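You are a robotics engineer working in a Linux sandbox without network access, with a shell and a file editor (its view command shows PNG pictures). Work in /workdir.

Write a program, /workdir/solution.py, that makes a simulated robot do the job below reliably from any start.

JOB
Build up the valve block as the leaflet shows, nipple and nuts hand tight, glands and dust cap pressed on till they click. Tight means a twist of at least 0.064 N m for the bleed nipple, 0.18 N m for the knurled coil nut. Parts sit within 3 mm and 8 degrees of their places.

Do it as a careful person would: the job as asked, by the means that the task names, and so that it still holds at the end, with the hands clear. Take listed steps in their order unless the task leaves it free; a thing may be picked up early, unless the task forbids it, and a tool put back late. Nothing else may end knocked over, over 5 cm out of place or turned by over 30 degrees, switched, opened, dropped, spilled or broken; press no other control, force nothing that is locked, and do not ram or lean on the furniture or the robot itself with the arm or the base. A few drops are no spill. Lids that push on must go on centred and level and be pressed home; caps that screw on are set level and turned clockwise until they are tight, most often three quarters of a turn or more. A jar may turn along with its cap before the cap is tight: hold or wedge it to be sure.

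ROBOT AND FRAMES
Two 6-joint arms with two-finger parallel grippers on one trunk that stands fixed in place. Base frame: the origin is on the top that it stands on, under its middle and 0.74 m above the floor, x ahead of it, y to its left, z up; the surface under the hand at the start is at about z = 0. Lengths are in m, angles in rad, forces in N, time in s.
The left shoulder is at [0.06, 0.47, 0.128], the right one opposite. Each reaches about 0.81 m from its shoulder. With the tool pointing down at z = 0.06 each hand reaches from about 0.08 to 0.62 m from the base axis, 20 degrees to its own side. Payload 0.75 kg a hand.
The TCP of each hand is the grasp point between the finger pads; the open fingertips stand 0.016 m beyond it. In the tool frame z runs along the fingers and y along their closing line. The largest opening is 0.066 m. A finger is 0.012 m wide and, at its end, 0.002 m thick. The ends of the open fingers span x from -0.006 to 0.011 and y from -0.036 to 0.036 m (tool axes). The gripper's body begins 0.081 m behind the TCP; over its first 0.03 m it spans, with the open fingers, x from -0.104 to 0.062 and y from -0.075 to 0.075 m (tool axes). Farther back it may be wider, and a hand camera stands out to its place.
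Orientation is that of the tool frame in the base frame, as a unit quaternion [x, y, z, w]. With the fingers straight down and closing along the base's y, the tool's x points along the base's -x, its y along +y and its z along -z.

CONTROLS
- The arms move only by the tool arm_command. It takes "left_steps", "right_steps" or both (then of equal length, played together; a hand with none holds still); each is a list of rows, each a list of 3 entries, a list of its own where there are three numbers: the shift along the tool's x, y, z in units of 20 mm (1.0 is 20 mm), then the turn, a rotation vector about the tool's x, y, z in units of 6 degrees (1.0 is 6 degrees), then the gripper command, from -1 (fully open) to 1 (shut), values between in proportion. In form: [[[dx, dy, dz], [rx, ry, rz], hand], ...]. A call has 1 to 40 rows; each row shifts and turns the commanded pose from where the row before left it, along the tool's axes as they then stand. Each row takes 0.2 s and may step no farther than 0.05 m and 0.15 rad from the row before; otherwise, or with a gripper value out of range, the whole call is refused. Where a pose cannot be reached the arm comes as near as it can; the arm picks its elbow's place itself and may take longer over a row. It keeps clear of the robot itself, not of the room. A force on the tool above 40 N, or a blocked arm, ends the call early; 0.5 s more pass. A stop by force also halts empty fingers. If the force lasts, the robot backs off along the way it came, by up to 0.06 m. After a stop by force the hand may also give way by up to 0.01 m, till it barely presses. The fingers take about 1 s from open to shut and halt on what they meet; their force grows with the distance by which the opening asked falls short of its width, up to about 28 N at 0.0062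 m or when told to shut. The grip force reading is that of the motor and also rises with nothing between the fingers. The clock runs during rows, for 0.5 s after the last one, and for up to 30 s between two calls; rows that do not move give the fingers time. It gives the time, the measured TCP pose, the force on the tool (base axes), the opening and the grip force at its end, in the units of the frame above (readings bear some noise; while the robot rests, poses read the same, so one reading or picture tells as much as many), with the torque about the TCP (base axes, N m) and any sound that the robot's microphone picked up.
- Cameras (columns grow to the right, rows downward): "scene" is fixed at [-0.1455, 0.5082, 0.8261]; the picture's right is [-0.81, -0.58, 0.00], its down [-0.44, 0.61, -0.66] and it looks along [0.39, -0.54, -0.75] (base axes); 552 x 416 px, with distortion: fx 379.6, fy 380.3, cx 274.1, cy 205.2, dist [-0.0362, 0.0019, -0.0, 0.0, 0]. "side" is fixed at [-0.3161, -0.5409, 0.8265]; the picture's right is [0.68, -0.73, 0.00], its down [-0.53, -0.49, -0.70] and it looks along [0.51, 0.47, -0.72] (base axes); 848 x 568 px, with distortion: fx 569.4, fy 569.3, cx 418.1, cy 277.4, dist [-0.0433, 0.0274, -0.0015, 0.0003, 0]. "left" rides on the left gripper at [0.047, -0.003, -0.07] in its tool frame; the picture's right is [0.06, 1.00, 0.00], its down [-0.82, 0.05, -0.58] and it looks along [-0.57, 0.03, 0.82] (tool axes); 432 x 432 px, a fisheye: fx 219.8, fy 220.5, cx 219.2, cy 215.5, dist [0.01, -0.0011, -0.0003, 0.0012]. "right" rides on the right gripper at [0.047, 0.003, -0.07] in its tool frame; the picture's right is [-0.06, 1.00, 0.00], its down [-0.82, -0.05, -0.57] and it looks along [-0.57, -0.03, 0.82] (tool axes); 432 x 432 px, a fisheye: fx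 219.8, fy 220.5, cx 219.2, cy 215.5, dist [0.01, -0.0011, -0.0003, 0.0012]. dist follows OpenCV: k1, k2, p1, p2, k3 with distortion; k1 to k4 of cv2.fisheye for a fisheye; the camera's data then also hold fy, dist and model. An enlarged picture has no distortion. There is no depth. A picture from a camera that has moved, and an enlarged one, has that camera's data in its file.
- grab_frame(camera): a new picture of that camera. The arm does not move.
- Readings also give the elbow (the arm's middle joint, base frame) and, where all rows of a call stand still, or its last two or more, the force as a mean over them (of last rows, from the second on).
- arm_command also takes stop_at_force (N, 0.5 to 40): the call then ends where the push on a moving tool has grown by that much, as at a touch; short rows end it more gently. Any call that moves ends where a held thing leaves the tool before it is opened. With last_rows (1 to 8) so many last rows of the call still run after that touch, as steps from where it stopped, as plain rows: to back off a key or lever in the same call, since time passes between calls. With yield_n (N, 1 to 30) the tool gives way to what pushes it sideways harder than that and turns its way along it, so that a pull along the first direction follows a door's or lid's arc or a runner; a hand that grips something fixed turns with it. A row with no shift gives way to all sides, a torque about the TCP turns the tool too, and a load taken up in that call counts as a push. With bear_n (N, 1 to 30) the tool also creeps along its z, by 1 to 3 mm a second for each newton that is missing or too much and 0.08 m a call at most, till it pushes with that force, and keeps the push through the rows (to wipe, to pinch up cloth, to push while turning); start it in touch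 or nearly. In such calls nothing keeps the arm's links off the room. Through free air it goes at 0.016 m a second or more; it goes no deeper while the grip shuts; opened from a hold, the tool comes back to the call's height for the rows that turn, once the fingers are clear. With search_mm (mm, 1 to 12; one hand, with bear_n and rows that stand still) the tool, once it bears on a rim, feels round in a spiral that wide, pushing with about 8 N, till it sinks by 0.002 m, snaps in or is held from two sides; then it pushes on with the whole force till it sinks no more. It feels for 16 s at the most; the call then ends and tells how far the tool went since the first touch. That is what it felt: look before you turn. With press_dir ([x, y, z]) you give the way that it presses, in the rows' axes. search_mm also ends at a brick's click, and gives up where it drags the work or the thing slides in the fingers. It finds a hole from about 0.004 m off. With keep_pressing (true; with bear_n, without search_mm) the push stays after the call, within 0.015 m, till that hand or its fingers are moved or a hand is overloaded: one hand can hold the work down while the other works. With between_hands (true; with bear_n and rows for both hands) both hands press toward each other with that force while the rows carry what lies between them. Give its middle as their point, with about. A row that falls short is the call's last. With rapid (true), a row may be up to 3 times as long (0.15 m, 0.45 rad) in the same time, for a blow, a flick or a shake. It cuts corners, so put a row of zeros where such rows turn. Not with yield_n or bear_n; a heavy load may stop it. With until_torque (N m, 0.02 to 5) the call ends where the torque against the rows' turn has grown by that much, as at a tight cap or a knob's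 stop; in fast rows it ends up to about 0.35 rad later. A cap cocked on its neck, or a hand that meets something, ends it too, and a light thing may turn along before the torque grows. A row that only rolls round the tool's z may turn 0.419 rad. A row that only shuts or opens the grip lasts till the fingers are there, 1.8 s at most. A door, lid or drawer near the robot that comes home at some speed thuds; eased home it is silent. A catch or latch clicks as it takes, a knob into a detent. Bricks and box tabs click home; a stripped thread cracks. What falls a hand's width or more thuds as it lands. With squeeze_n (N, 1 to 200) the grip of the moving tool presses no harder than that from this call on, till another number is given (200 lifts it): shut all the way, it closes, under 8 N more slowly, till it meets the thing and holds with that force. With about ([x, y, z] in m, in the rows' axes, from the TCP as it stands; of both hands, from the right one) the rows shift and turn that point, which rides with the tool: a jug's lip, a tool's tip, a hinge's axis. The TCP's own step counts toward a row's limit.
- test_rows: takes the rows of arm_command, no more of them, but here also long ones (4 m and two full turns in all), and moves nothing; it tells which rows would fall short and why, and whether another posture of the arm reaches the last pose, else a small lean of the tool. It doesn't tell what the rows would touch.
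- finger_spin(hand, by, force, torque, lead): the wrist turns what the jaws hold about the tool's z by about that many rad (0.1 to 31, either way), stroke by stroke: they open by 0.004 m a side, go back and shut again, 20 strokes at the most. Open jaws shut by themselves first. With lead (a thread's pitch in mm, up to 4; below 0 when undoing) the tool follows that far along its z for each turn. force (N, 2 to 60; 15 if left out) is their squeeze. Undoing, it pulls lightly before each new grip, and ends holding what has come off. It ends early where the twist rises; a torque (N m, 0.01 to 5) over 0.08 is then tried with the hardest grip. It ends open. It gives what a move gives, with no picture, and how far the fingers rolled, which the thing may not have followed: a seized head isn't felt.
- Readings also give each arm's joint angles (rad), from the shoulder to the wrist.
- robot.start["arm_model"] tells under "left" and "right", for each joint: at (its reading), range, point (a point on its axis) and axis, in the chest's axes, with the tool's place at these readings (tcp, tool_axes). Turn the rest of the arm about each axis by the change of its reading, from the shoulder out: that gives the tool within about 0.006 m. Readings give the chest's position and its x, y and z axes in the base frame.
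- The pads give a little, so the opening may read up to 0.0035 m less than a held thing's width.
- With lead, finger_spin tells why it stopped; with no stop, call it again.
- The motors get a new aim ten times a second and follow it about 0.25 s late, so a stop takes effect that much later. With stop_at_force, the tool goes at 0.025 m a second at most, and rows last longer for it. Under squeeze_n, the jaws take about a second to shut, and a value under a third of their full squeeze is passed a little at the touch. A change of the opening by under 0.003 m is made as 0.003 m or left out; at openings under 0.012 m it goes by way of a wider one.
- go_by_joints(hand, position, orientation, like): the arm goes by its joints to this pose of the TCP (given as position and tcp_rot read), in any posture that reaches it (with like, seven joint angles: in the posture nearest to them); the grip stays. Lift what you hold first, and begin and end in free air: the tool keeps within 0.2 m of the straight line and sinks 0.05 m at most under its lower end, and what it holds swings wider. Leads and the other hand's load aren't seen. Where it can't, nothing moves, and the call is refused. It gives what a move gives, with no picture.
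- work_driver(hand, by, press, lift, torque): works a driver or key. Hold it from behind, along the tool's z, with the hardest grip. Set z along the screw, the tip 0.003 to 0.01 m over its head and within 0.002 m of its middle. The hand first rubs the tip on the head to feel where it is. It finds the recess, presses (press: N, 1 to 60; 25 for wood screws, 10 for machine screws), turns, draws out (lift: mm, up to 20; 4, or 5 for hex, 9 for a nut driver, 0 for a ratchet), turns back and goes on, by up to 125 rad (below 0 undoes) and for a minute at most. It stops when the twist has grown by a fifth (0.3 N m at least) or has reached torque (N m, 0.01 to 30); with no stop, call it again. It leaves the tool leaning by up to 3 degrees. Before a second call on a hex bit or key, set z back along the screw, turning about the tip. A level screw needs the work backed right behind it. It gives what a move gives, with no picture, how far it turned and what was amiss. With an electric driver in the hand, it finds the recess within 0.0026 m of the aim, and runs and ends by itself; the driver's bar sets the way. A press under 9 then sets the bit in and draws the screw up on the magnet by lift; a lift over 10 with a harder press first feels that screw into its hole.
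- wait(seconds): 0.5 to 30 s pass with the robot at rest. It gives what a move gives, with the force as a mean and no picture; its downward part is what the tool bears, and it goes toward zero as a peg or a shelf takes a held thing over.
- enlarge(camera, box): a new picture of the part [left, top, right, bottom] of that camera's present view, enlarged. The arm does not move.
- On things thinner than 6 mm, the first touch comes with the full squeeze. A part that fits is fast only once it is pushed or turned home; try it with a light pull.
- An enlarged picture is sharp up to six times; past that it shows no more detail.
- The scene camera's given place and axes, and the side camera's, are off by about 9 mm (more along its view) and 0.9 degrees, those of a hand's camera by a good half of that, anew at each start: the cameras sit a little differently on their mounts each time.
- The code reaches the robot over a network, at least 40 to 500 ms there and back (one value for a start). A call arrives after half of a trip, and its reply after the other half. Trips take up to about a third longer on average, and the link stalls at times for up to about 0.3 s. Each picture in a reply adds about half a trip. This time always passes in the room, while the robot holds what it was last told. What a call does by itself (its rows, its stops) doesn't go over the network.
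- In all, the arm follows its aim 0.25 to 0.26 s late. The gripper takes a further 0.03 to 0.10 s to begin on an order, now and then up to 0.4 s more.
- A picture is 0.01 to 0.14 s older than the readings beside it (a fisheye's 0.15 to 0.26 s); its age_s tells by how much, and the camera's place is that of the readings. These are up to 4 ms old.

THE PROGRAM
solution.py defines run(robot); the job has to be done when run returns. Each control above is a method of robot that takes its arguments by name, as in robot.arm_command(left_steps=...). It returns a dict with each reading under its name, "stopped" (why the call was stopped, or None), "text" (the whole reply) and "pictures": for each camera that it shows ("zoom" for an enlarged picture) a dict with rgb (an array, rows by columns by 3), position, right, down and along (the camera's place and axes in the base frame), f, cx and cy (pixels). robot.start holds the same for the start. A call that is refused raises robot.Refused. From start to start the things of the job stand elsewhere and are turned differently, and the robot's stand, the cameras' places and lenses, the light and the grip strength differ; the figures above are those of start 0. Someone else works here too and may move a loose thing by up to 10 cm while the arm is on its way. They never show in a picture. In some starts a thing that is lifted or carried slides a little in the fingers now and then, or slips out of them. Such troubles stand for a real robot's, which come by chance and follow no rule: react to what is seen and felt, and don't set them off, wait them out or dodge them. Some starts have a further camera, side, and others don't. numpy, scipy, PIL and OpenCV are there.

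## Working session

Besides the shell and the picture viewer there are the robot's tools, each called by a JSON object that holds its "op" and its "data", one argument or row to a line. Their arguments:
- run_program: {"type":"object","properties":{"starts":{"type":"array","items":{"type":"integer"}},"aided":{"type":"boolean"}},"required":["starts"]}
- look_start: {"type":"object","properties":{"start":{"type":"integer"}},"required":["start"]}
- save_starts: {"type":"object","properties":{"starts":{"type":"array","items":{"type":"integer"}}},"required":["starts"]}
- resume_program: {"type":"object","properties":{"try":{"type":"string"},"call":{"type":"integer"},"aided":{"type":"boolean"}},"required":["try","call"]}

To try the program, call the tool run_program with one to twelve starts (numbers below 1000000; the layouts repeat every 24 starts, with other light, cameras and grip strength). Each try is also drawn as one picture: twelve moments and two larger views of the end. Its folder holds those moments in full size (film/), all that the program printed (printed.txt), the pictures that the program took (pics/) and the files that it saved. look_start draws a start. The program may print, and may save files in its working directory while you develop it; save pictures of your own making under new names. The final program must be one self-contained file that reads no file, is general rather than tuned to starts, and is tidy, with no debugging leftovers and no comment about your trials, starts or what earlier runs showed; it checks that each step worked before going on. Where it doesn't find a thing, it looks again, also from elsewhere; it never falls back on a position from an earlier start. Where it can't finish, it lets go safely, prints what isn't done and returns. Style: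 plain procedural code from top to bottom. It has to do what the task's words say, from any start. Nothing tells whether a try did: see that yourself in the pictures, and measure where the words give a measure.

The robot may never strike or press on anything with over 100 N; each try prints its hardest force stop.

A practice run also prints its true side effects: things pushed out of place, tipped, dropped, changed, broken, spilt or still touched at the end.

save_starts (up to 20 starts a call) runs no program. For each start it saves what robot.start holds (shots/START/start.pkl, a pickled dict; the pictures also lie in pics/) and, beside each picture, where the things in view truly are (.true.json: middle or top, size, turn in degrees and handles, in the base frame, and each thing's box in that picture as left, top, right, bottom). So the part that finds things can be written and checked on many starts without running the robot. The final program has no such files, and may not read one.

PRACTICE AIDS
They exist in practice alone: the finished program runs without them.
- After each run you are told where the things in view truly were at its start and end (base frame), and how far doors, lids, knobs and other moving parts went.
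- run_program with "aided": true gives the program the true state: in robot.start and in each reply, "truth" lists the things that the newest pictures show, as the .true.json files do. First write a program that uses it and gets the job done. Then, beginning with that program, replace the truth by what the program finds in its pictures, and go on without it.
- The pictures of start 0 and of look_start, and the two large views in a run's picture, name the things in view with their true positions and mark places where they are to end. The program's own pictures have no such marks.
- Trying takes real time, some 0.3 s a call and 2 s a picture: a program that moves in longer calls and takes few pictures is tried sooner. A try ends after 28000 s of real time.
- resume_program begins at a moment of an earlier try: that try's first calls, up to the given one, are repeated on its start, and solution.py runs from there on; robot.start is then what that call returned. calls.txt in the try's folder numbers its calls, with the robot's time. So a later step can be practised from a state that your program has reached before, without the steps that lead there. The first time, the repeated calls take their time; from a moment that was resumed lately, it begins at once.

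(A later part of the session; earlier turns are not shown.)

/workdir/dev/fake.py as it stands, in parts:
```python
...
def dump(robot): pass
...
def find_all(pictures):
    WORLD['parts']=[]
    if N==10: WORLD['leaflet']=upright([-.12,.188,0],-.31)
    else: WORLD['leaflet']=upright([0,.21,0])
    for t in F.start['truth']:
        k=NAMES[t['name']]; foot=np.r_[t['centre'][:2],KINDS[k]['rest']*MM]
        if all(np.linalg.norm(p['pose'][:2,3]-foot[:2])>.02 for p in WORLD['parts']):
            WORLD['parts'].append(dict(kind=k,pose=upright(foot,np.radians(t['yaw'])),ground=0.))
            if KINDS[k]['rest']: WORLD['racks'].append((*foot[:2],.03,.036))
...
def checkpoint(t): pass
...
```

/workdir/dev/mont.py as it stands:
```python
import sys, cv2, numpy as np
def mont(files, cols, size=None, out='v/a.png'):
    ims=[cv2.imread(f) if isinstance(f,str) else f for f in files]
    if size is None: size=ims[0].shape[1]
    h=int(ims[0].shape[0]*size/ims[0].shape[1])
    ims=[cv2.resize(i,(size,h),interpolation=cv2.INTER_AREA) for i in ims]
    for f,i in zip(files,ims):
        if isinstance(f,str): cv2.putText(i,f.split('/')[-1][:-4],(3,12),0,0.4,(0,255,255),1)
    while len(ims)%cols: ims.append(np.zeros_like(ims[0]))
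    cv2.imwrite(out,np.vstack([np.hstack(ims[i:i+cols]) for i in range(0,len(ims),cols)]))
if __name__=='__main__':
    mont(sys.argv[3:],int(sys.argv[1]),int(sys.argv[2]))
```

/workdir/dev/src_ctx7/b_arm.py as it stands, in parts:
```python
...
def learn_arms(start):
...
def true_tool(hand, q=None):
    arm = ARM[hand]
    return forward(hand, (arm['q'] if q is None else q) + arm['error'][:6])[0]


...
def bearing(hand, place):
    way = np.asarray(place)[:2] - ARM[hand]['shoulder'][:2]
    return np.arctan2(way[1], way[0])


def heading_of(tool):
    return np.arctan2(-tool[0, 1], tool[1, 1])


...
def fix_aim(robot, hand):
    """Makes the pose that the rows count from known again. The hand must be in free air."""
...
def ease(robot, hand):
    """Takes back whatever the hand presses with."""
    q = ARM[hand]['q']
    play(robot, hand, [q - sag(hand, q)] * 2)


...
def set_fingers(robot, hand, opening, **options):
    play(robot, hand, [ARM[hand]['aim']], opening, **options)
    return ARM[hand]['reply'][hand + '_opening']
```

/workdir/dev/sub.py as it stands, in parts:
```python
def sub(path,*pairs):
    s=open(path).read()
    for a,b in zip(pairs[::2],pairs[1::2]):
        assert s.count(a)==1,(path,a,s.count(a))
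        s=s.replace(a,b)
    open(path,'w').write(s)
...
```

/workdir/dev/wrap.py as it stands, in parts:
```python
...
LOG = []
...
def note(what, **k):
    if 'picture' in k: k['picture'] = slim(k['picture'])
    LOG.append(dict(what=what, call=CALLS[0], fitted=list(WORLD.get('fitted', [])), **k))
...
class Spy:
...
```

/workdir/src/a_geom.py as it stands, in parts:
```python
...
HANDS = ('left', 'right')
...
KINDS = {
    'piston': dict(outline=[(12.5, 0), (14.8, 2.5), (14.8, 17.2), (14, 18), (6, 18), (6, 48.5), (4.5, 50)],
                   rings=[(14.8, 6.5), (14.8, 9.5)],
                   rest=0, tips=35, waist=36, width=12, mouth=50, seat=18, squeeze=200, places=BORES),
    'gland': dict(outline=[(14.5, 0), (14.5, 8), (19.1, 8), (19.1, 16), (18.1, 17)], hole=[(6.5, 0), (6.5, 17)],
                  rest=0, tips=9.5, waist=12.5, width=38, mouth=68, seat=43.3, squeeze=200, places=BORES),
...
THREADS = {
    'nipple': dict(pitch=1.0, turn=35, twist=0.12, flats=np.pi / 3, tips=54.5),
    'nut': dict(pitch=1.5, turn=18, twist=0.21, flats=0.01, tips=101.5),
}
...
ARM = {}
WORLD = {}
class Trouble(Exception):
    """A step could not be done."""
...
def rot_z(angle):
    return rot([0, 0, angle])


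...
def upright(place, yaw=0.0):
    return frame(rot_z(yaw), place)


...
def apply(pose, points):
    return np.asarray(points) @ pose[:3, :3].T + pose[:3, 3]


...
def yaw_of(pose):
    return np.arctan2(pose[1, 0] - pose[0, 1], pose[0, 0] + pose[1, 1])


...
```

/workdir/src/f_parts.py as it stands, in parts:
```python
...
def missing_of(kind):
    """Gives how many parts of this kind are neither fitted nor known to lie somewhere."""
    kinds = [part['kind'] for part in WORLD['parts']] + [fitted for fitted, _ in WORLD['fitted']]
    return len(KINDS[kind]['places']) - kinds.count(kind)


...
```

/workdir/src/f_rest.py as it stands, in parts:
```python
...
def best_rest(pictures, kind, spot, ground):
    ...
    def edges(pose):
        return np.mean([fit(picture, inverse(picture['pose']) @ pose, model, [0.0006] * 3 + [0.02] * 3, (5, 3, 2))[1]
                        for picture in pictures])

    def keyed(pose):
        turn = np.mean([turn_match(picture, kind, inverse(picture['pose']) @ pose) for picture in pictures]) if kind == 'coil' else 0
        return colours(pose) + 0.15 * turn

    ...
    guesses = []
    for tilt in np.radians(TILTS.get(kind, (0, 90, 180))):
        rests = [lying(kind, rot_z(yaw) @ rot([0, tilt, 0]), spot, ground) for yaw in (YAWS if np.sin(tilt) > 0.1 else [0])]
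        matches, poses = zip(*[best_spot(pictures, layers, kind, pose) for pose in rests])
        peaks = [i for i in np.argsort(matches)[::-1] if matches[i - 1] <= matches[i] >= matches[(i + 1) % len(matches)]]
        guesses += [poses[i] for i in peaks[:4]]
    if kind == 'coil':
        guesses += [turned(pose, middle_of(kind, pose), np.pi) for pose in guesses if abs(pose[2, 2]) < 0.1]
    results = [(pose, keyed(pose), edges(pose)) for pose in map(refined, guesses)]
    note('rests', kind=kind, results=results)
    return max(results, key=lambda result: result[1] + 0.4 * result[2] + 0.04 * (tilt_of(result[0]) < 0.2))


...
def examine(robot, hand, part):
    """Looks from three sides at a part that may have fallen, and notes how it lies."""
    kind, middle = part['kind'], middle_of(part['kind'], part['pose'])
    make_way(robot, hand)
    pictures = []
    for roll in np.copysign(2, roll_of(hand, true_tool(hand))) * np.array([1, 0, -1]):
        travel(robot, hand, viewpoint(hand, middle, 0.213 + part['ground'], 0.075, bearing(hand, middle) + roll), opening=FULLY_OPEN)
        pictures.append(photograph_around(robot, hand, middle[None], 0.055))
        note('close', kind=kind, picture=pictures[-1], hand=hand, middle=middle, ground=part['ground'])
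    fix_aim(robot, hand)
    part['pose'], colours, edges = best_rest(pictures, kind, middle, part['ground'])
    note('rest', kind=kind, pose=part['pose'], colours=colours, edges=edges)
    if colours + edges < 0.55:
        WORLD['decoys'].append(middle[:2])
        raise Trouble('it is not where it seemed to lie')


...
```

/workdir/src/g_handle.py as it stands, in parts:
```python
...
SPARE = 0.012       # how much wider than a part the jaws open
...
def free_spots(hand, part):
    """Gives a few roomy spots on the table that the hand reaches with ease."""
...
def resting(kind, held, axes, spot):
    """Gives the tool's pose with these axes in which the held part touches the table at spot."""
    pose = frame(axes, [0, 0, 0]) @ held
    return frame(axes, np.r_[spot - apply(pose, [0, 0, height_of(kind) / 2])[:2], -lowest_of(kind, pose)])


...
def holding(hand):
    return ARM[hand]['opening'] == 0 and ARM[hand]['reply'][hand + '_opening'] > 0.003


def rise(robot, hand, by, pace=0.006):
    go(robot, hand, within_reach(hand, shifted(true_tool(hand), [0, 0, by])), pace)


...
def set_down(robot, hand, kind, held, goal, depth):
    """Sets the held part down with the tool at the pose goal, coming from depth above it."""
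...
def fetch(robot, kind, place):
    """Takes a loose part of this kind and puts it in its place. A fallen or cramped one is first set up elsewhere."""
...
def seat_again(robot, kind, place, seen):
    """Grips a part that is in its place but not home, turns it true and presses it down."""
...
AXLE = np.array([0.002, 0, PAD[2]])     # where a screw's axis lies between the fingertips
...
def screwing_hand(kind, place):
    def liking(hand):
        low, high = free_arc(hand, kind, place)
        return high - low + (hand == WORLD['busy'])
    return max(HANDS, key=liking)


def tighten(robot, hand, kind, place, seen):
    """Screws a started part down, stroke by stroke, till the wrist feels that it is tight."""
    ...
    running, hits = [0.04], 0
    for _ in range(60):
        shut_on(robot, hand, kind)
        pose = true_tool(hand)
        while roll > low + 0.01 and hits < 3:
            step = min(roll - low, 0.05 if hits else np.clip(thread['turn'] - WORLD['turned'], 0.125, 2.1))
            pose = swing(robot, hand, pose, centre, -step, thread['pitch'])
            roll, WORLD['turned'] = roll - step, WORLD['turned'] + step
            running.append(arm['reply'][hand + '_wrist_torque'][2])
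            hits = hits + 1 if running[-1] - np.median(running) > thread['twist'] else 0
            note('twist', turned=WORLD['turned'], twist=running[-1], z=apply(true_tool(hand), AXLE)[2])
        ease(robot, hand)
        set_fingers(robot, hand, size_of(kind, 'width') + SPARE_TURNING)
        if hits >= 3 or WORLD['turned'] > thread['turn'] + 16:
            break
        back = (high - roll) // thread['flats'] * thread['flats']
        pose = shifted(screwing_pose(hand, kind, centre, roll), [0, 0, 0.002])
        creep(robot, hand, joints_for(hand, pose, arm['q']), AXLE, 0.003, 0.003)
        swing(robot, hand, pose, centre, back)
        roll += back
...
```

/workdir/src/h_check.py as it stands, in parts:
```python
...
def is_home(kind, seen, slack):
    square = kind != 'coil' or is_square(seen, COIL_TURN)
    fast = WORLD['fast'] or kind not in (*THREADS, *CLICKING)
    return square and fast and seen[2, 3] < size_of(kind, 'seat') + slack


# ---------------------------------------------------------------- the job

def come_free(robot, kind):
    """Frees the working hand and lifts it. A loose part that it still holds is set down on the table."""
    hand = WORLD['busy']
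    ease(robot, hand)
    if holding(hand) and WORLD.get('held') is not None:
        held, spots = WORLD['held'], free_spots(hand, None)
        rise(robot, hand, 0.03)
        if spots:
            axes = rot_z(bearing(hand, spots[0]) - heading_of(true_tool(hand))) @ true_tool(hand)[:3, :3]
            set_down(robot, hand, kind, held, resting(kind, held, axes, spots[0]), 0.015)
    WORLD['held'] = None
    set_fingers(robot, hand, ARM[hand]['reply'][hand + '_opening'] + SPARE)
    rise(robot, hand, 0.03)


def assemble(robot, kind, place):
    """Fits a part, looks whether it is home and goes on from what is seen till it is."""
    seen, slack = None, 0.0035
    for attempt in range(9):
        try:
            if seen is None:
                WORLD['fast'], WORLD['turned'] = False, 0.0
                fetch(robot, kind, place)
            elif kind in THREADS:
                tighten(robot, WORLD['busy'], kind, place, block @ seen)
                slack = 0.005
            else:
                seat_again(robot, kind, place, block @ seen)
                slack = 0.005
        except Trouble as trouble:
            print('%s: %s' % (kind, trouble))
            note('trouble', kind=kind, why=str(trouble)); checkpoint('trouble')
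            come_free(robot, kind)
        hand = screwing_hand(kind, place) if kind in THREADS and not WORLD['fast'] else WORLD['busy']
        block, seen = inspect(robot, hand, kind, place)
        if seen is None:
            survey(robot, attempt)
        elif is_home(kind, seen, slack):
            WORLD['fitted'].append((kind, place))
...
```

```bash
cd /workdir && cat t57.py t65.py; ls t6*.py; cat dev/exp8.py; cat dev/stat.py; cat dev/show.py; cat dev/embed.py
```

```text
import sys,time; sys.path.insert(0,'/workdir/dev')
from show import *
import show
from mont import mont
from multiprocessing import Pool
cv2.setNumThreads(1)
F,S=pickle.load(open('fallen.pkl','rb'))
def one(i):
    f=F[i]; s=S[f['n']]; WORLD.clear(); WORLD.update(pickle.loads(pickle.dumps(s['world']))); t=f['truth']; c=np.array(t['centre']); R=[]
    show.note=lambda w,**k: R.extend(k['results'])
    WORLD['parts']=[p for p in WORLD['parts'] if np.hypot(*(p['pose'][:2,3]-c[:2]))>.012]
    P=[dict(p,soft=cv2.GaussianBlur(np.sqrt(p['rgb'].astype(np.float32))*16,(0,0),0.9)) for p in f['pictures']]
    ground=0 if c[2]<.028 else .0305 if f['kind']=='plunger' else .05
    t0=time.time(); pose,cv,ed=best_rest(P,f['kind'],c+np.random.default_rng(i).uniform(-.008,.008,3),ground)
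    ims=[]
    for p in P:
        im=p['rgb'][...,::-1].copy(); seen=inverse(p['pose'])@pose
        for u,v in project(p,apply(seen,part_model(f['kind'],keyed=f['kind']=='coil')(inverse(seen)[:3,3])[0])): cv2.circle(im,(int(u),int(v)),1,(255,255,0),-1)
        im=im[66:366,66:366].copy(); cv2.putText(im,'%d t%.0f>%.0f'%(i,t.get('tilt',0),np.degrees(tilt_of(pose))),(3,24),0,.8,(0,255,255),2); ims.append(im)
    return '%2d s%d %-7s t%3.0f>%3.0f dz%+5.1f low%+5.1f %2.0fs | %s'%(i,f['n'],f['kind'],t.get('tilt',0),np.degrees(tilt_of(pose)),(middle_of(f['kind'],pose)[2]-c[2])*1000,(lowest_of(f['kind'],pose)-ground)*1000,time.time()-t0,
        '  '.join('%3.0f:%.2f/%.2f'%(np.degrees(tilt_of(p)),a,b) for p,a,b in sorted(R,key=lambda r:-r[1]-.3*r[2])[:4])),ims,pose
if __name__=='__main__':
    I=[i for k in sys.argv[1].split(',') for i,f in enumerate(F) if f['kind']==k or k==str(i)]
    R=Pool(2).map(one,I,1)
    for r in R: print(r[0])
    mont([im for r in R for im in r[1]],8 if len(R)>6 else 4,220 if len(R)>6 else 400); pickle.dump({i:r[2] for i,r in zip(I,R)},open('rest.pkl','wb'))
import sys,time; sys.path.insert(0,'/workdir/dev')
from show import *
from multiprocessing import Pool
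cv2.setNumThreads(1)
F,S=pickle.load(open('fallen.pkl','rb'))
def one(a):
    i,kind,off=a; f=F[i]; WORLD.clear(); WORLD.update(pickle.loads(pickle.dumps(S[f['n']]['world']))); c=np.array(f['truth']['centre'])
    P=[dict(p,soft=cv2.GaussianBlur(np.sqrt(p['rgb'].astype(np.float32))*16,(0,0),0.9)) for p in f['pictures']]
    pose,cv,ed=best_rest(P,kind,c+off,0); return '%s as %s %.2f %.2f'%(f['kind'],kind,cv,ed)
if __name__=='__main__':
    print('; '.join(Pool(2).map(one,[(i,k,0) for i,k in ((3,'nut'),(3,'nipple'),(3,'plunger'),(3,'piston'),(31,'nut'),(31,'cap'),(31,'nipple'),(10,'nipple'),(10,'piston'),(10,'coil'),(54,'plunger'),(54,'nut'),(26,'plunger'),(26,'coil'),(15,'coil'),(6,'plunger'),(6,'coil'),(14,'nut'),(7,'nipple'),(17,'cap'))],1)))
t6.py
t60.py
t61.py
t62.py
t63.py
t64.py
t65.py
def seal_trials(robot,place,offsets):
    kind='seal'; parts=[p for p in WORLD['parts'] if p['kind']==kind]
    way=plan(robot,parts,place); part=way['part']; hand=way['hand']
    look_at_part(robot,hand,part,heading_of(way['take'])); way=plan(robot,[part],place,[hand]); held=grip(robot,way)
    WORLD['parts']=[p for p in WORLD['parts'] if p is not part]; rise(robot,hand,.03); yaw=heading_of(way['put']); hover=spot_of(place,hover_height(kind))
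    carry(robot,hand,kind,held,pose_for(held,hover,yaw)); held=look_at_held(robot,hand,kind,held)
    for dx,dy in offsets:
        if tilt_of(np.diag([-1,1,-1])@held[:3,:3]@np.eye(3))>.5 or held[2,3]<.006: break
        block=block_in(picture_of_block(robot,hand,place,spot_of(place,0)),extent(kind,true_tool(hand)@held))
        mouth=apply(block,[*place,.102])+true_tool(hand)[:3,:3]@[dx*MM,dy*MM,0]; goal=pose_for(held,mouth,yaw)@held
        e=enter(robot,hand,kind,held,goal); gap=true_tool(hand)[:3,:3].T@((true_tool(hand)@held)[:3,3]-apply(block,[*place,.102]))
        l=e and lower(robot,hand,held,goal,.091); z=foot_height(hand,held); F=ARM[hand]['reply'][hand+'_force'][2]
        new=look_at_held(robot,hand,kind,held); c=inverse(held)@new
        note('trial',asked=np.array([dx,dy])*MM,gap=gap,entered=e,lowered=l,z=z,F=F,move=new[:3,3]-held[:3,3],turn=rotvec(new[:3,:3]@held[:3,:3].T)*.0573,roll=roll_of(hand,true_tool(hand)))
        held=new; rise(robot,hand,hover[2]+.003-foot_height(hand,held),.005); go(robot,hand,within_reach(hand,pose_for(held,hover+[0,0,.003],yaw)),.005); fix_aim(robot,hand)
        held=look_at_held(robot,hand,kind,held)
    return hand,held
def drop(robot,hand,rng):
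    for _ in range(50):
        spot=spot_of((rng.uniform(.0,.26)*(1 if apply(inverse(WORLD['block']),ARM[hand]['shoulder'])[0]>0 else -1),rng.uniform(-.1,.08)),rng.uniform(.12,.17))
        pose=frame(tool_axes(bearing(hand,spot)+rng.uniform(-1,1),rng.uniform(-.2,.2)),spot)
        if reach_left(hand,pose)>.01 and clearance(apply(pose,hand_points(.06)),standing_things())>.015: break
    travel(robot,hand,shifted(pose,[0,.03*ARM[hand]['side'],0]),.035); go(robot,hand,pose,.005,opening=.06); WORLD['held']=None
def run(robot):
    robot=Spy(robot); learn_arms(robot.start); WORLD.update(parts=[],racks=[],fitted=[],views=[],clicked=False,leaflet=upright([0,.13,0]))
    rng=np.random.default_rng(int(abs(robot.start['left_position'][0]*1e5+robot.start['right_position'][1]*1e6)))
    try:
        for hand in HANDS: fix_aim(robot,hand)
        WORLD['busy']='right'
        for hand in HANDS: calibrate_hand(robot,hand)
        survey(robot); checkpoint('survey')
        for place,offs,sq in ((TUBES[0],[(0,0),(.7,0),(-.7,0),(0,1.3),(1.3,0),(-1.3,0)],200),(TUBES[2],[(0,0),(0,-1.3),(-1.3,0),(1.3,0),(0,2),(2,0)],200)):
            KINDS['seal']['squeeze']=sq
            try: hand,held=seal_trials(robot,place,offs)
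            except Trouble as e: print(CALLS[0],e); hand=WORLD['busy']; rise(robot,hand,.04)
            if place==TUBES[0]: drop(robot,hand,rng)
            else: set_fingers(robot,hand,.04); rise(robot,hand,.03)
        for kind in ('nut','coil','plunger','piston','gland','cap','nipple'):
            try:
                place=KINDS[kind]['places'][0]; way=plan(robot,[p for p in WORLD['parts'] if p['kind']==kind],place); part=way['part']; hand=way['hand']
                look_at_part(robot,hand,part,heading_of(way['take'])); way=plan(robot,[part],place,[hand]); held=grip(robot,way)
                WORLD['parts']=[p for p in WORLD['parts'] if p is not part]; rise(robot,hand,.03); drop(robot,hand,rng)
            except Trouble as e: print(CALLS[0],kind,e); come_free(robot,kind)
        checkpoint('dropped'); old=list(WORLD['parts']); c0=len(LOG)
        pictures=[p for hand in sorted(HANDS,key=lambda h:h!=WORLD['busy']) for p in survey_pictures(robot,hand)]
        checkpoint('surveyed'); T=[]
        for l in LOG[c0:]:
            if l['what']=='call':
                for t in l['out'].get('truth') or []:
                    if all(np.hypot(*(t['centre'][:2]-p['pose'][:2,3]))>.008 or t.get('tilt',0)>20 for p in old) and all(np.linalg.norm(np.array(t['centre'])-u['centre'])>.004 for u in T) and max(t['size'])<.07: T.append(t)
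        for t in sorted(T,key=lambda t:t['centre'][1]*-ARM[WORLD['busy']]['side']):
            c=np.array(t['centre']); hand='left' if c[1]>0 else 'right'
            if c[2]<-.01: continue
            make_way(robot,hand)
            for roll in (-1.2,1.2):
                travel(robot,hand,viewpoint(hand,c,.213+max(0,c[2]-.04),.06,bearing(hand,c)+roll),opening=FULLY_OPEN)
                note('close',picture=photograph_around(robot,hand,c[None],.05),truth=t,hand=hand)
        checkpoint('end')
    except Exception: print(traceback.format_exc()[-500:])
    finally: dump(robot)
from show import *
def lines(run):
    D=pickle.load(open(f'/workdir/runs/{run}/log.pkl','rb')); line=''; out=[]; tw=None
    for l in D['log']:
        w=l['what']
        if w=='plan': plan='%s l%+.2f c%.1f %s'%(l['hand'][0],l['lean'] if 'lean' in l else l['take'][2,0],l['cost'],'MOVE ' if 'spot' in l else '')
        elif w=='look': line+='[%d %s look%.2f d%.0f '%(l['call'],l['kind'],l['share'],np.linalg.norm(l['pose'][:2,3]-l['foot'][:2])*1000)
        elif w=='down': dn=l['miss']*1000
        elif w=='grip': line+=plan+'dn%.0f/%+.0f w%.0f '%(np.hypot(*dn[:2]),dn[2],l['width']*1000)
        elif w=='held': c=l['change']; line+='| h%.2f(%.0f,%.0f,%.0f) '%(l['share'],c[0,3]*1000,c[2,3]*1000,np.degrees(rotvec(c[:3,:3]))[1])
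        elif w=='aim' and l['tries']>7: line+='a! '
        elif w=='enter': g=l['gap']*1000; line+='e%.1f/%+.0f '%(np.hypot(*g[:2]),g[2]) if g[2]<1.5 else ''
        elif w=='pull': line+='pull%+.1f '%((l['z']-l['low'])*1000)
        elif w=='twist': tw=l
        elif w=='trouble': line+='TROUBLE@%d %s '%(l['call'],re.sub(r'stopped in row|\(.*?\)','',l['why'])[:32])
        elif w=='seen':
            if tw: line+='turned %.1f tw %.2f '%(tw['turned'],tw['twist']); tw=None
            line+='SEEN(m%.2f c%.1f dz%+.0f%s) '%(l['match'],l['colour'],l['local'][2,3]*1000-KINDS[l['kind']]['seat'],' y%+.0f'%np.degrees(yaw_of(l['local'])) if l['kind']=='coil' else '')
        elif w=='found': line+='SURVEY%d '%len(l['parts'])
        elif w=='call' and 'heard' in l['out']['text']: line+=re.search(r'heard: (.*)',l['out']['text']).group(1)+' '
        elif w=='state' and l['tag']!='trouble': out.append('%4d %s %s'%(l['call'],l['tag'],line)); line=''
    return out+[line]
if __name__=='__main__':
    pat=sys.argv[1]
    for r in sys.argv[2:]:
        for x in lines(r):
            if re.search(pat,x): print(r[9:],x)
import pickle,sys,re,glob
for f in sorted(glob.glob('/workdir/src/*.py')): exec(open(f).read())
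np.set_printoptions(precision=1,suppress=True,linewidth=220)
def load(run):
    D=pickle.load(open(f'/workdir/runs/{run}/log.pkl','rb')); learn_arms(D['start']); return D
NAMES={'piston':'piston','piston gland':'gland','bleed nipple':'nipple','dust cap':'cap','valve plunger':'plunger','coil seal':'seal','solenoid coil':'coil','knurled coil nut':'nut'}
def note(*a,**k): pass
def state_at(D,call):
    l=[l for l in D['log'] if l['what']=='state' and l['call']>=call]; l=l[0] if l else [l for l in D['log'] if l['what']=='state'][-1]
    A,W=pickle.loads(l['state']); WORLD.clear(); WORLD.update(W)
    for h in A: ARM[h].update(A[h])
def full(D,l):
    """a logged picture with its layers"""
    p=dict(l['picture']); c=[c for c in D['log'] if c['what']=='call' and c['call']<=l['call']]
    hand=[x for x in c if x['name']=='enlarge'][-1]['args']['camera']; gap=[x for x in c if hand+'_opening' in x['out']][-1]['out'][hand+'_opening']
    p['soft']=cv2.GaussianBlur(np.sqrt(p['rgb'].astype(np.float32))*16,(0,0),0.9); p['fingers']=np.zeros(p['rgb'].shape[:2],np.uint8)
    for side in (1,-1):
        px=np.clip(project(p,apply(inverse(true_mount(hand)),finger_outline(gap)*[1,side,1])),-9000,9000); cv2.fillConvexPoly(p['fingers'],cv2.convexHull(px.astype(np.int32)),1)
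    return p
def truths(D,a,b):
    T=[]
    for l in D['log'][::-1]:
        if l['what']=='call' and a<=l['call']<=b:
            for t in l['out'].get('truth') or []:
                if t['name'] in NAMES and all(np.linalg.norm(np.array(t['centre'])-u['centre'])>.004 for u in T): T.append(dict(t,kind=NAMES[t['name']]))
    return T
def extra(t):
    keep=[l for l in t.split('\n') if l and not re.match(r'(clock|left_|right_|chest|left joints allow|right joints allow)',l)]
    return ' | '.join(keep)
def show(run,verbose=False,a=0,b=9999):
    D=load(run); last=None
    for l in D['log']:
        w=l['what']
        if w=='call' and l['name'] not in('enlarge','test_rows'):
            o=l['out']; h=l['args'].get('hand') or [k for k in l['args'] if k.endswith('steps')][0][:-6] if l['name']!='wait' else 'left'; last=(o,h)
        if not a<=l['call']<=b: continue
        if w=='call':
            if l['name'] in('enlarge','test_rows'): continue
            x=extra(o['text'])
            if verbose: print(l['call'],'%.0f'%o['clock'],l['name'][:3],list(l['args'].values()) if l['name']=='arm_command' else '',np.array(o[h+'_position'])*1000,np.array(o[h+'_force']),'%.2f'%o[h+'_wrist_torque'][2],'%.1f %.0f'%(o[h+'_opening']*1000,o[h+'_finger_force']),x)
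            elif x: print(l['call'],l['name'],x)
        elif w in('survey','state','shiver','found','after') or w=='twist' and not verbose: 
            if w=='state': print(l['call'],'---',l['tag'])
        else:
            s=[]
            for k,v in l.items():
                if k in('what','call','fitted','picture','sunk','before','now','foot','mount','hand') or k=='pose' and w!='look' and w!='check': continue
                if isinstance(v,np.ndarray) and v.shape==(4,4): v=np.r_[v[:3,3]*1000,np.degrees(rotvec(v[:3,:3]))] if k!='held' else v[:3,3]*1000
                elif isinstance(v,np.ndarray): v=v*1000
                elif isinstance(v,float): v='%.1f'%(v*1000) if k in('width','to','z','low') else '%.2f'%v
                s.append('%s=%s'%(k,v))
            if w in('lower','bear','enter') and last: s.append('F=%s'%np.array(last[0][last[1]+'_force']))
            print(l['call'],w,*s)
if __name__=='__main__':
    a=sys.argv[1:]; show(a[0],len(a)>1 and a[1]=='v',*map(int,a[2:]))
"""append checkpoints to solution.py: embed.py run:call ..."""
import pickle,sys,base64,zlib
S=[]
for a in sys.argv[1:]:
    run,call=a.split(':'); D=pickle.load(open(f'/workdir/runs/{run}/log.pkl','rb'))
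    l=[l for l in D['log'] if l['what']=='state' and l['call']==int(call)][-1]
    A,W=pickle.loads(l['state'])
    for h in A:
        if 'lens' not in A[h]: A[h]['lens']={k:v for k,v in D['start']['pictures'][h].items() if k!='rgb'}
        A[h]['lens'].pop('rgb',None)
        A[h]['reply']={k:v for k,v in A[h]['reply'].items() if k not in('pictures','truth')}; A[h]['sounds']=''
    W['usual']=pickle.load(open(f'/workdir/runs/{run}/usual.pkl','rb')) if run<'018' else [l for l in D['log'] if 'usual' in l][0]['usual']; W.setdefault('decoys',[])
    S.append((A,W,l.get('extra')))
open('/workdir/solution.py','a').write('\nSTATES=%r\n'%base64.b85encode(zlib.compress(pickle.dumps(S))))
```

```bash
cd /workdir && cp -r src dev/src_ctx8 && cat dev/sub.py && python3 - <<'E'
from dev.sub import *
sub('src/f_rest.py',
"""    results = [(pose, keyed(pose), edges(pose)) for pose in map(refined, guesses)]
""","""    results = [(pose, keyed(pose), edges(pose)) for pose in [*map(refined, guesses), *guesses[:kind != 'coil']]]
""",
"result[1] + 0.4 * result[2] + 0.04","result[1] + 0.6 * result[2] + 0.04",
"    if colours + edges < 0.55:\n","    if edges < 0.3 - 0.02 * WORLD['attempt'] or colours < 0.15:\n")
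E
python3 t57.py gland,nut,cap,piston,seal 2>&1 | cut -c1-120
```

```text
def sub(path,*pairs):
    s=open(path).read()
    for a,b in zip(pairs[::2],pairs[1::2]):
        assert s.count(a)==1,(path,a,s.count(a))
        s=s.replace(a,b)
    open(path,'w').write(s)
def cut(path,a,b,new):
    s=open(path).read(); i=s.index(a); j=s.index(b,i) if b else len(s)
    open(path,'w').write(s[:i]+new+s[j:])
 5 s0 gland   t180>180 dz -0.5 low +0.0  9s | 180:0.63/0.77  157:0.70/0.31  156:0.70/0.30  156:0.70/0.32
17 s2 gland   t  0>  0 dz -0.5 low +0.0  8s |   0:0.68/0.85    0:0.68/0.84    0:0.65/0.83  176:0.73/0.32
28 s5 gland   t145>145 dz +0.3 low -0.0  7s | 145:0.68/0.48   30:0.67/0.32   30:0.66/0.32  154:0.66/0.28
30 s5 gland   t  0>  0 dz -0.5 low +0.0  8s |   0:0.48/0.84    0:0.46/0.77  178:0.54/0.29  157:0.53/0.19
44 s7 gland   t  0>  0 dz -0.5 low +0.0  9s |  15:0.75/0.34   20:0.73/0.29   21:0.73/0.28  158:0.75/0.23
47 s7 gland   t  0>  0 dz -0.5 low +0.0  9s | 178:0.71/0.38    0:0.55/0.93   17:0.72/0.34   19:0.72/0.32
55 s9 gland   t  0>  0 dz -0.5 low +0.0  9s |   0:0.70/0.79    0:0.70/0.78    0:0.68/0.78  176:0.74/0.23
 2 s0 nut     t  0>  0 dz +0.0 low +0.0  3s |   0:0.60/0.78    0:0.60/0.77  180:0.62/0.45   97:0.60/0.12
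10 s2 nut     t 90> 90 dz +0.0 low +0.0  3s |  90:0.69/0.64   90:0.69/0.49   90:0.66/0.35   90:0.65/0.32
24 s5 nut     t 90> 90 dz +0.0 low +0.0  3s |  90:0.60/0.56   90:0.64/0.32   90:0.62/0.30   90:0.59/0.42
 7 s0 cap     t 90> 90 dz +0.2 low +0.0  2s |  90:0.74/0.64   90:0.70/0.39   28:0.69/0.27   90:0.61/0.31
16 s2 cap     t  0>  0 dz -0.5 low +0.0  2s |   0:0.78/0.79    0:0.77/0.80  180:0.80/0.58   90:0.75/0.21
33 s5 cap     t  0>  0 dz -0.5 low +0.0  2s |   0:0.76/0.85    0:0.75/0.85  180:0.78/0.61   90:0.76/0.22
42 s7 cap     t 90> 90 dz +0.2 low +0.0  2s |  90:0.70/0.70   90:0.68/0.37   90:0.57/0.42   90:0.59/0.32
52 s9 cap     t 90> 90 dz +0.2 low +0.0  2s |  90:0.74/0.68   90:0.73/0.35  166:0.64/0.22   90:0.59/0.38
 8 s0 piston  t  0>  0 dz +0.0 low +0.0  5s |   0:0.72/0.83    0:0.72/0.82  129:0.62/0.18  121:0.60/0.16
23 s4 piston  t105>105 dz +0.3 low +0.0  5s | 105:0.61/0.51  105:0.61/0.48    0:0.47/0.11  123:0.46/0.12
29 s5 piston  t  0>  0 dz +0.0 low +0.0  5s |   0:0.69/0.78    0:0.66/0.67  123:0.56/0.13  113:0.52/0.15
35 s5 piston  t105>105 dz +0.3 low +0.0  5s | 105:0.55/0.51   90:0.49/0.24  113:0.45/0.16    0:0.42/0.13
41 s7 piston  t  0>  0 dz +0.0 low +0.0  5s |   0:0.63/0.56    0:0.63/0.54  120:0.54/0.17  116:0.50/0.18
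46 s7 piston  t 90> 90 dz -0.2 low +0.0  5s |  90:0.52/0.50  105:0.45/0.24    0:0.45/0.19    0:0.46/0.16
54 s9 piston  t 90> 90 dz -0.2 low +0.0  5s |  90:0.69/0.61  105:0.54/0.22    0:0.54/0.12    0:0.54/0.11
 1 s0 seal    t  0>  0 dz -0.5 low +0.0  3s |   0:0.46/0.86    0:0.45/0.88   22:0.52/0.48    0:0.44/0.43
 4 s0 seal    t 21>  0 dz-46.5 low +0.0  2s |  30:0.12/0.18   30:0.10/0.19   30:0.11/0.14    0:0.09/0.17
11 s2 seal    t  0>  0 dz -0.5 low +0.0  2s |   0:0.42/0.60    0:0.40/0.46   15:0.42/0.36   30:0.39/0.33
12 s2 seal    t 22>  0 dz-46.5 low +0.0  2s |  30:0.10/0.17   30:0.08/0.20   30:0.09/0.17   30:0.07/0.18
19 s4 seal    t180>  0 dz -0.5 low +0.0  2s |   0:0.40/0.80   14:0.45/0.49    0:0.40/0.55   23:0.43/0.39
20 s4 seal    t180>  0 dz -0.5 low +0.0  2s |   0:0.60/0.84    0:0.60/0.84    0:0.59/0.83   23:0.66/0.45
25 s5 seal    t  0>  0 dz -0.5 low +0.0  2s |   0:0.62/0.86   23:0.67/0.48   22:0.66/0.47    0:0.61/0.65
26 s5 seal    t180>  0 dz -0.5 low +0.0  2s |   0:0.32/0.61    0:0.32/0.61    0:0.32/0.61   30:0.32/0.34
38 s7 seal    t  0>  0 dz -0.5 low +0.0  2s |   0:0.65/0.90    0:0.65/0.90    0:0.65/0.70   21:0.71/0.50
40 s7 seal    t  0>  0 dz -0.5 low +0.0  3s |   0:0.31/0.76    0:0.31/0.75    0:0.31/0.74    0:0.30/0.74
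48 s9 seal    t  0>  0 dz -0.5 low +0.0  2s |   0:0.52/0.88    0:0.51/0.88    0:0.51/0.87   21:0.54/0.48
49 s9 seal    t  0>  0 dz -0.5 low +0.0  2s |   0:0.25/0.54    0:0.24/0.43   19:0.26/0.31   30:0.22/0.27
```

```bash
cd /workdir && python3 - <<'E'
from dev.sub import *
sub('src/f_rest.py',"    if edges < 0.3 - 0.02 * WORLD['attempt'] or colours < 0.15:\n","    if edges < 0.3 or colours < 0.15:\n")
sub('src/g_handle.py',
"""            running.append(arm['reply'][hand + '_wrist_torque'][2])
            hits = hits + 1 if running[-1] - np.median(running) > thread['twist'] else 0
            note('twist', turned=WORLD['turned'], twist=running[-1], z=apply(true_tool(hand), AXLE)[2])
""","""            twist = arm['reply'][hand + '_wrist_torque'][2]
            hits = hits + 1 if twist - np.median(running) > thread['twist'] else 0
            if twist < 0.12:
                running.append(twist)
            note('twist', turned=WORLD['turned'], twist=twist, z=apply(true_tool(hand), AXLE)[2])
""")
cut('src/h_check.py','# ---------------------------------------------------------------- the job',None,'''# ---------------------------------------------------------------- the job

def persist(robot, step, *arguments):
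    """Runs a step, and up to twice more if it meets trouble."""
    for _ in range(2):
        try:
            return step(robot, *arguments)
        except Trouble as trouble:
            print('Once more, since %s' % trouble)
            note('trouble', kind='persist', why=str(trouble)); checkpoint('trouble')
    return step(robot, *arguments)


def come_free(robot):
    """Frees the working hand and lifts it. A loose part that it still holds is set down on the table."""
    hand, kind = WORLD['busy'], WORLD['kind']
    ease(robot, hand)
    if holding(hand) and WORLD['held'] is not None:
        held, spots = WORLD['held'], free_spots(hand, None)
        rise(robot, hand, 0.03)
        if spots:
            axes = rot_z(bearing(hand, spots[0]) - heading_of(true_tool(hand))) @ true_tool(hand)[:3, :3]
            set_down(robot, hand, kind, held, resting(kind, held, axes, spots[0]), 0.015)
    WORLD['held'] = None
    set_fingers(robot, hand, ARM[hand]['reply'][hand + '_opening'] + SPARE)
    rise(robot, hand, 0.03)


def assemble(robot, kind, place):
    """Fits a part, looks whether it is home and goes on from what is seen till it is."""
    WORLD['kind'], seen, slack = kind, None, 0.0035
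    for attempt in range(10):
        try:
            if seen is None:
                WORLD['fast'], WORLD['turned'] = False, 0.0
                fetch(robot, kind, place)
            elif kind in THREADS:
                tighten(robot, WORLD['busy'], kind, place, block @ seen)
                slack = 0.005
            else:
                seat_again(robot, kind, place, block @ seen)
                slack = 0.005
        except Trouble as trouble:
            print('%s: %s' % (kind, trouble))
            note('trouble', kind=kind, why=str(trouble)); checkpoint('trouble')
            persist(robot, come_free)
        hand = screwing_hand(kind, place) if kind in THREADS and not WORLD['fast'] else WORLD['busy']
        block, seen = persist(robot, inspect, hand, kind, place)
        if seen is None:
            persist(robot, survey, attempt)
        elif is_home(kind, seen, slack):
            WORLD['fitted'].append((kind, place))
            checkpoint(kind)
            return
    raise Trouble('the %s could not be fitted' % kind)


def true_up_coil(robot, place):
    """Looks whether a nut has taken its coil too far round. If so, turns the coil back and tightens the nut anew."""
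    for attempt in range(3):
        block, seen = persist(robot, inspect, WORLD['busy'], 'coil', place, True)
        if abs(yaw_of(seen)) < np.radians(6.5):
            return
        if attempt < 2:
            seat_again(robot, 'coil', place, block @ seen)
            hand = screwing_hand('nut', place)
            block, seen = persist(robot, inspect, hand, 'nut', place, True)
            WORLD['turned'] = THREADS['nut']['turn']
            tighten(robot, hand, 'nut', place, block @ seen)
    print('Not done: a coil stands turned by about %.0f degrees.' % np.degrees(abs(yaw_of(seen))))


def build_up(robot):
    for hand in HANDS:
        fix_aim(robot, hand)
    for hand in HANDS:
        persist(robot, calibrate_hand, hand)
    for attempt in range(3):
        if any(missing_of(kind) for kind in KINDS):
            persist(robot, survey, attempt)
    checkpoint('survey')
    for kind in KINDS:
        for place in KINDS[kind]['places']:
            assemble(robot, kind, place)
            if kind == 'nut':
                true_up_coil(robot, place)


def run(robot):
    learn_arms(robot.start)
    WORLD.clear()
    WORLD.update(parts=[], racks=[], decoys=[], fitted=[], views=[], leaflet=upright([0, 0.13, 0]),
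                 busy='right', kind=None, held=None, clicked=False)
    try:
        try:
            build_up(robot)
        except Exception as trouble:
            print('Giving up: %s' % trouble)
            note('fatal', text=traceback.format_exc()); checkpoint('failed')
            persist(robot, come_free)
        persist(robot, park, WORLD['busy'])
    except (Trouble, robot.Refused) as trouble:
        print('The hand could not be taken aside: %s' % trouble)
    undone = [kind for kind in KINDS for place in KINDS[kind]['places'] if (kind, place) not in WORLD['fitted']]
    print('Not fitted: %s.' % ', '.join(undone) if undone else 'All parts are fitted.')
''')
open('dev/exp6.py','w').write('''_run=run
def run(robot):
    robot=Spy(robot)
    try: _run(robot)
    except Exception: print(traceback.format_exc()[-500:])
    finally: dump(robot)
    for l in LOG:
        if l['what']=='fatal' and 'Trouble:' not in l['text']: print(l['text'][-500:])
''')
sub('dev/fake.py',"    WORLD['parts']=[]\n","    WORLD['parts']=[]; WORLD['usual']={}\n")
E
./mk.sh exp6 && time python3 dev/fake.py 0 3 2>&1 | cut -c1-150 | tail -70
```

```text
   plunger left 0.74 lean 0.12 take 45 put 149 
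   seal right 1.25 lean 0.00 take 72 put 106 
   seal right 0.75 lean 0.00 take 27 put 106 
   seal right 1.27 lean 0.00 take 106 put 106 
   seal right 0.79 lean 0.00 take -90 put -72 
   seal right 0.79 lean 0.00 take -90 put -72 
   seal right 0.55 lean 0.00 take -9 put -25 
   seal right 0.55 lean 0.00 take -9 put -25 
   coil right 0.39 lean 0.00 take -19 put -33 
   coil right 0.39 lean 0.00 take -19 put -33 
   coil right 1.30 lean 0.12 take 13 put -29 
   coil right 1.30 lean 0.12 take 13 put -29 
   coil right 2.99 lean 0.37 take -72 put -78 
   coil right 2.99 lean 0.37 take -72 put -78 
   nut right 0.40 lean 0.00 take -12 put 46 
   nut right 0.40 lean 0.00 take -12 put 46 
     arc -2.6 2.6
   nut right 0.50 lean 0.00 take 32 put 48 
   nut right 0.50 lean 0.00 take 32 put 48 
     arc -2.6 2.6
   nut right 0.56 lean 0.00 take 78 put 50 
   nut right 0.56 lean 0.00 take 78 put 50 
     arc -2.6 2.6
All parts are fitted.
start 3 sim 1692 real 38 views 20
   piston right 0.69 lean 0.00 take -53 put -61 
   piston right 0.19 lean 0.00 take -38 put -61 
   piston right 0.20 lean 0.00 take -61 put -61 
   piston right 0.93 lean 0.00 take -69 put -63 
   piston right 0.93 lean 0.00 take -69 put -63 
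   gland right 0.49 lean 0.00 take -22 put -31 
   gland right 0.49 lean 0.00 take -22 put -31 
   gland right 0.78 lean 0.00 take -31 put -31 
   gland right 0.66 lean 0.00 take -22 put -33 
   gland right 0.66 lean 0.00 take -22 put -33 
   nipple right 0.92 lean 0.00 take -22 put -49 
   nipple right 0.92 lean 0.00 take -22 put -49 
     arc -2.6 2.6
   cap right 0.36 lean 0.00 take -29 put -49 
   cap right 0.36 lean 0.00 take -29 put -49 
   cap right 0.59 lean 0.00 take -49 put -49 
   plunger right 0.01 lean 0.00 take 7 put 6 
   plunger right 0.01 lean 0.00 take 7 put 6 
   plunger right 0.01 lean 0.00 take 6 put 6 
   plunger right 0.02 lean 0.00 take 8 put 5 
   plunger right 0.02 lean 0.00 take 8 put 5 
   plunger right 0.02 lean 0.00 take -5 put 5 
   plunger right 0.02 lean 0.00 take -5 put 5 
   seal left 1.71 lean -0.12 take 31 put 42 
   seal left 1.21 lean -0.12 take 31 put 42 
   seal right 1.79 lean 0.00 take -83 put -83 
   seal left 1.25 lean 0.00 take 52 put 85 
   seal left 0.75 lean 0.00 take 22 put 85 
   seal left 0.62 lean 0.00 take 5 put 39 
   seal left 0.62 lean 0.00 take 5 put 39 
   coil left 1.70 lean 0.12 take -153 put -130 
   coil left 1.70 lean 0.12 take -153 put -130 
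   coil left 0.83 lean 0.00 take 1 put 47 
   coil left 0.83 lean 0.00 take 1 put 47 
   coil left 1.23 lean 0.00 take 83 put 126 
   coil left 1.23 lean 0.00 take 83 put 126 
   nut left 1.18 lean -0.12 take -108 put 27 
   nut left 1.18 lean -0.12 take -108 put 27 
     arc -2.6 2.6
   nut left 1.46 lean 0.00 take 40 put 40 
   nut left 0.96 lean 0.00 take 40 put 40 
     arc -2.6 2.6
   nut left 2.21 lean 0.12 take -44 put 23 
   nut left 2.21 lean 0.12 take -44 put 23 
     arc -2.6 2.6
real	1m18.204s
user	1m18.216s
sys	0m0.270s
```

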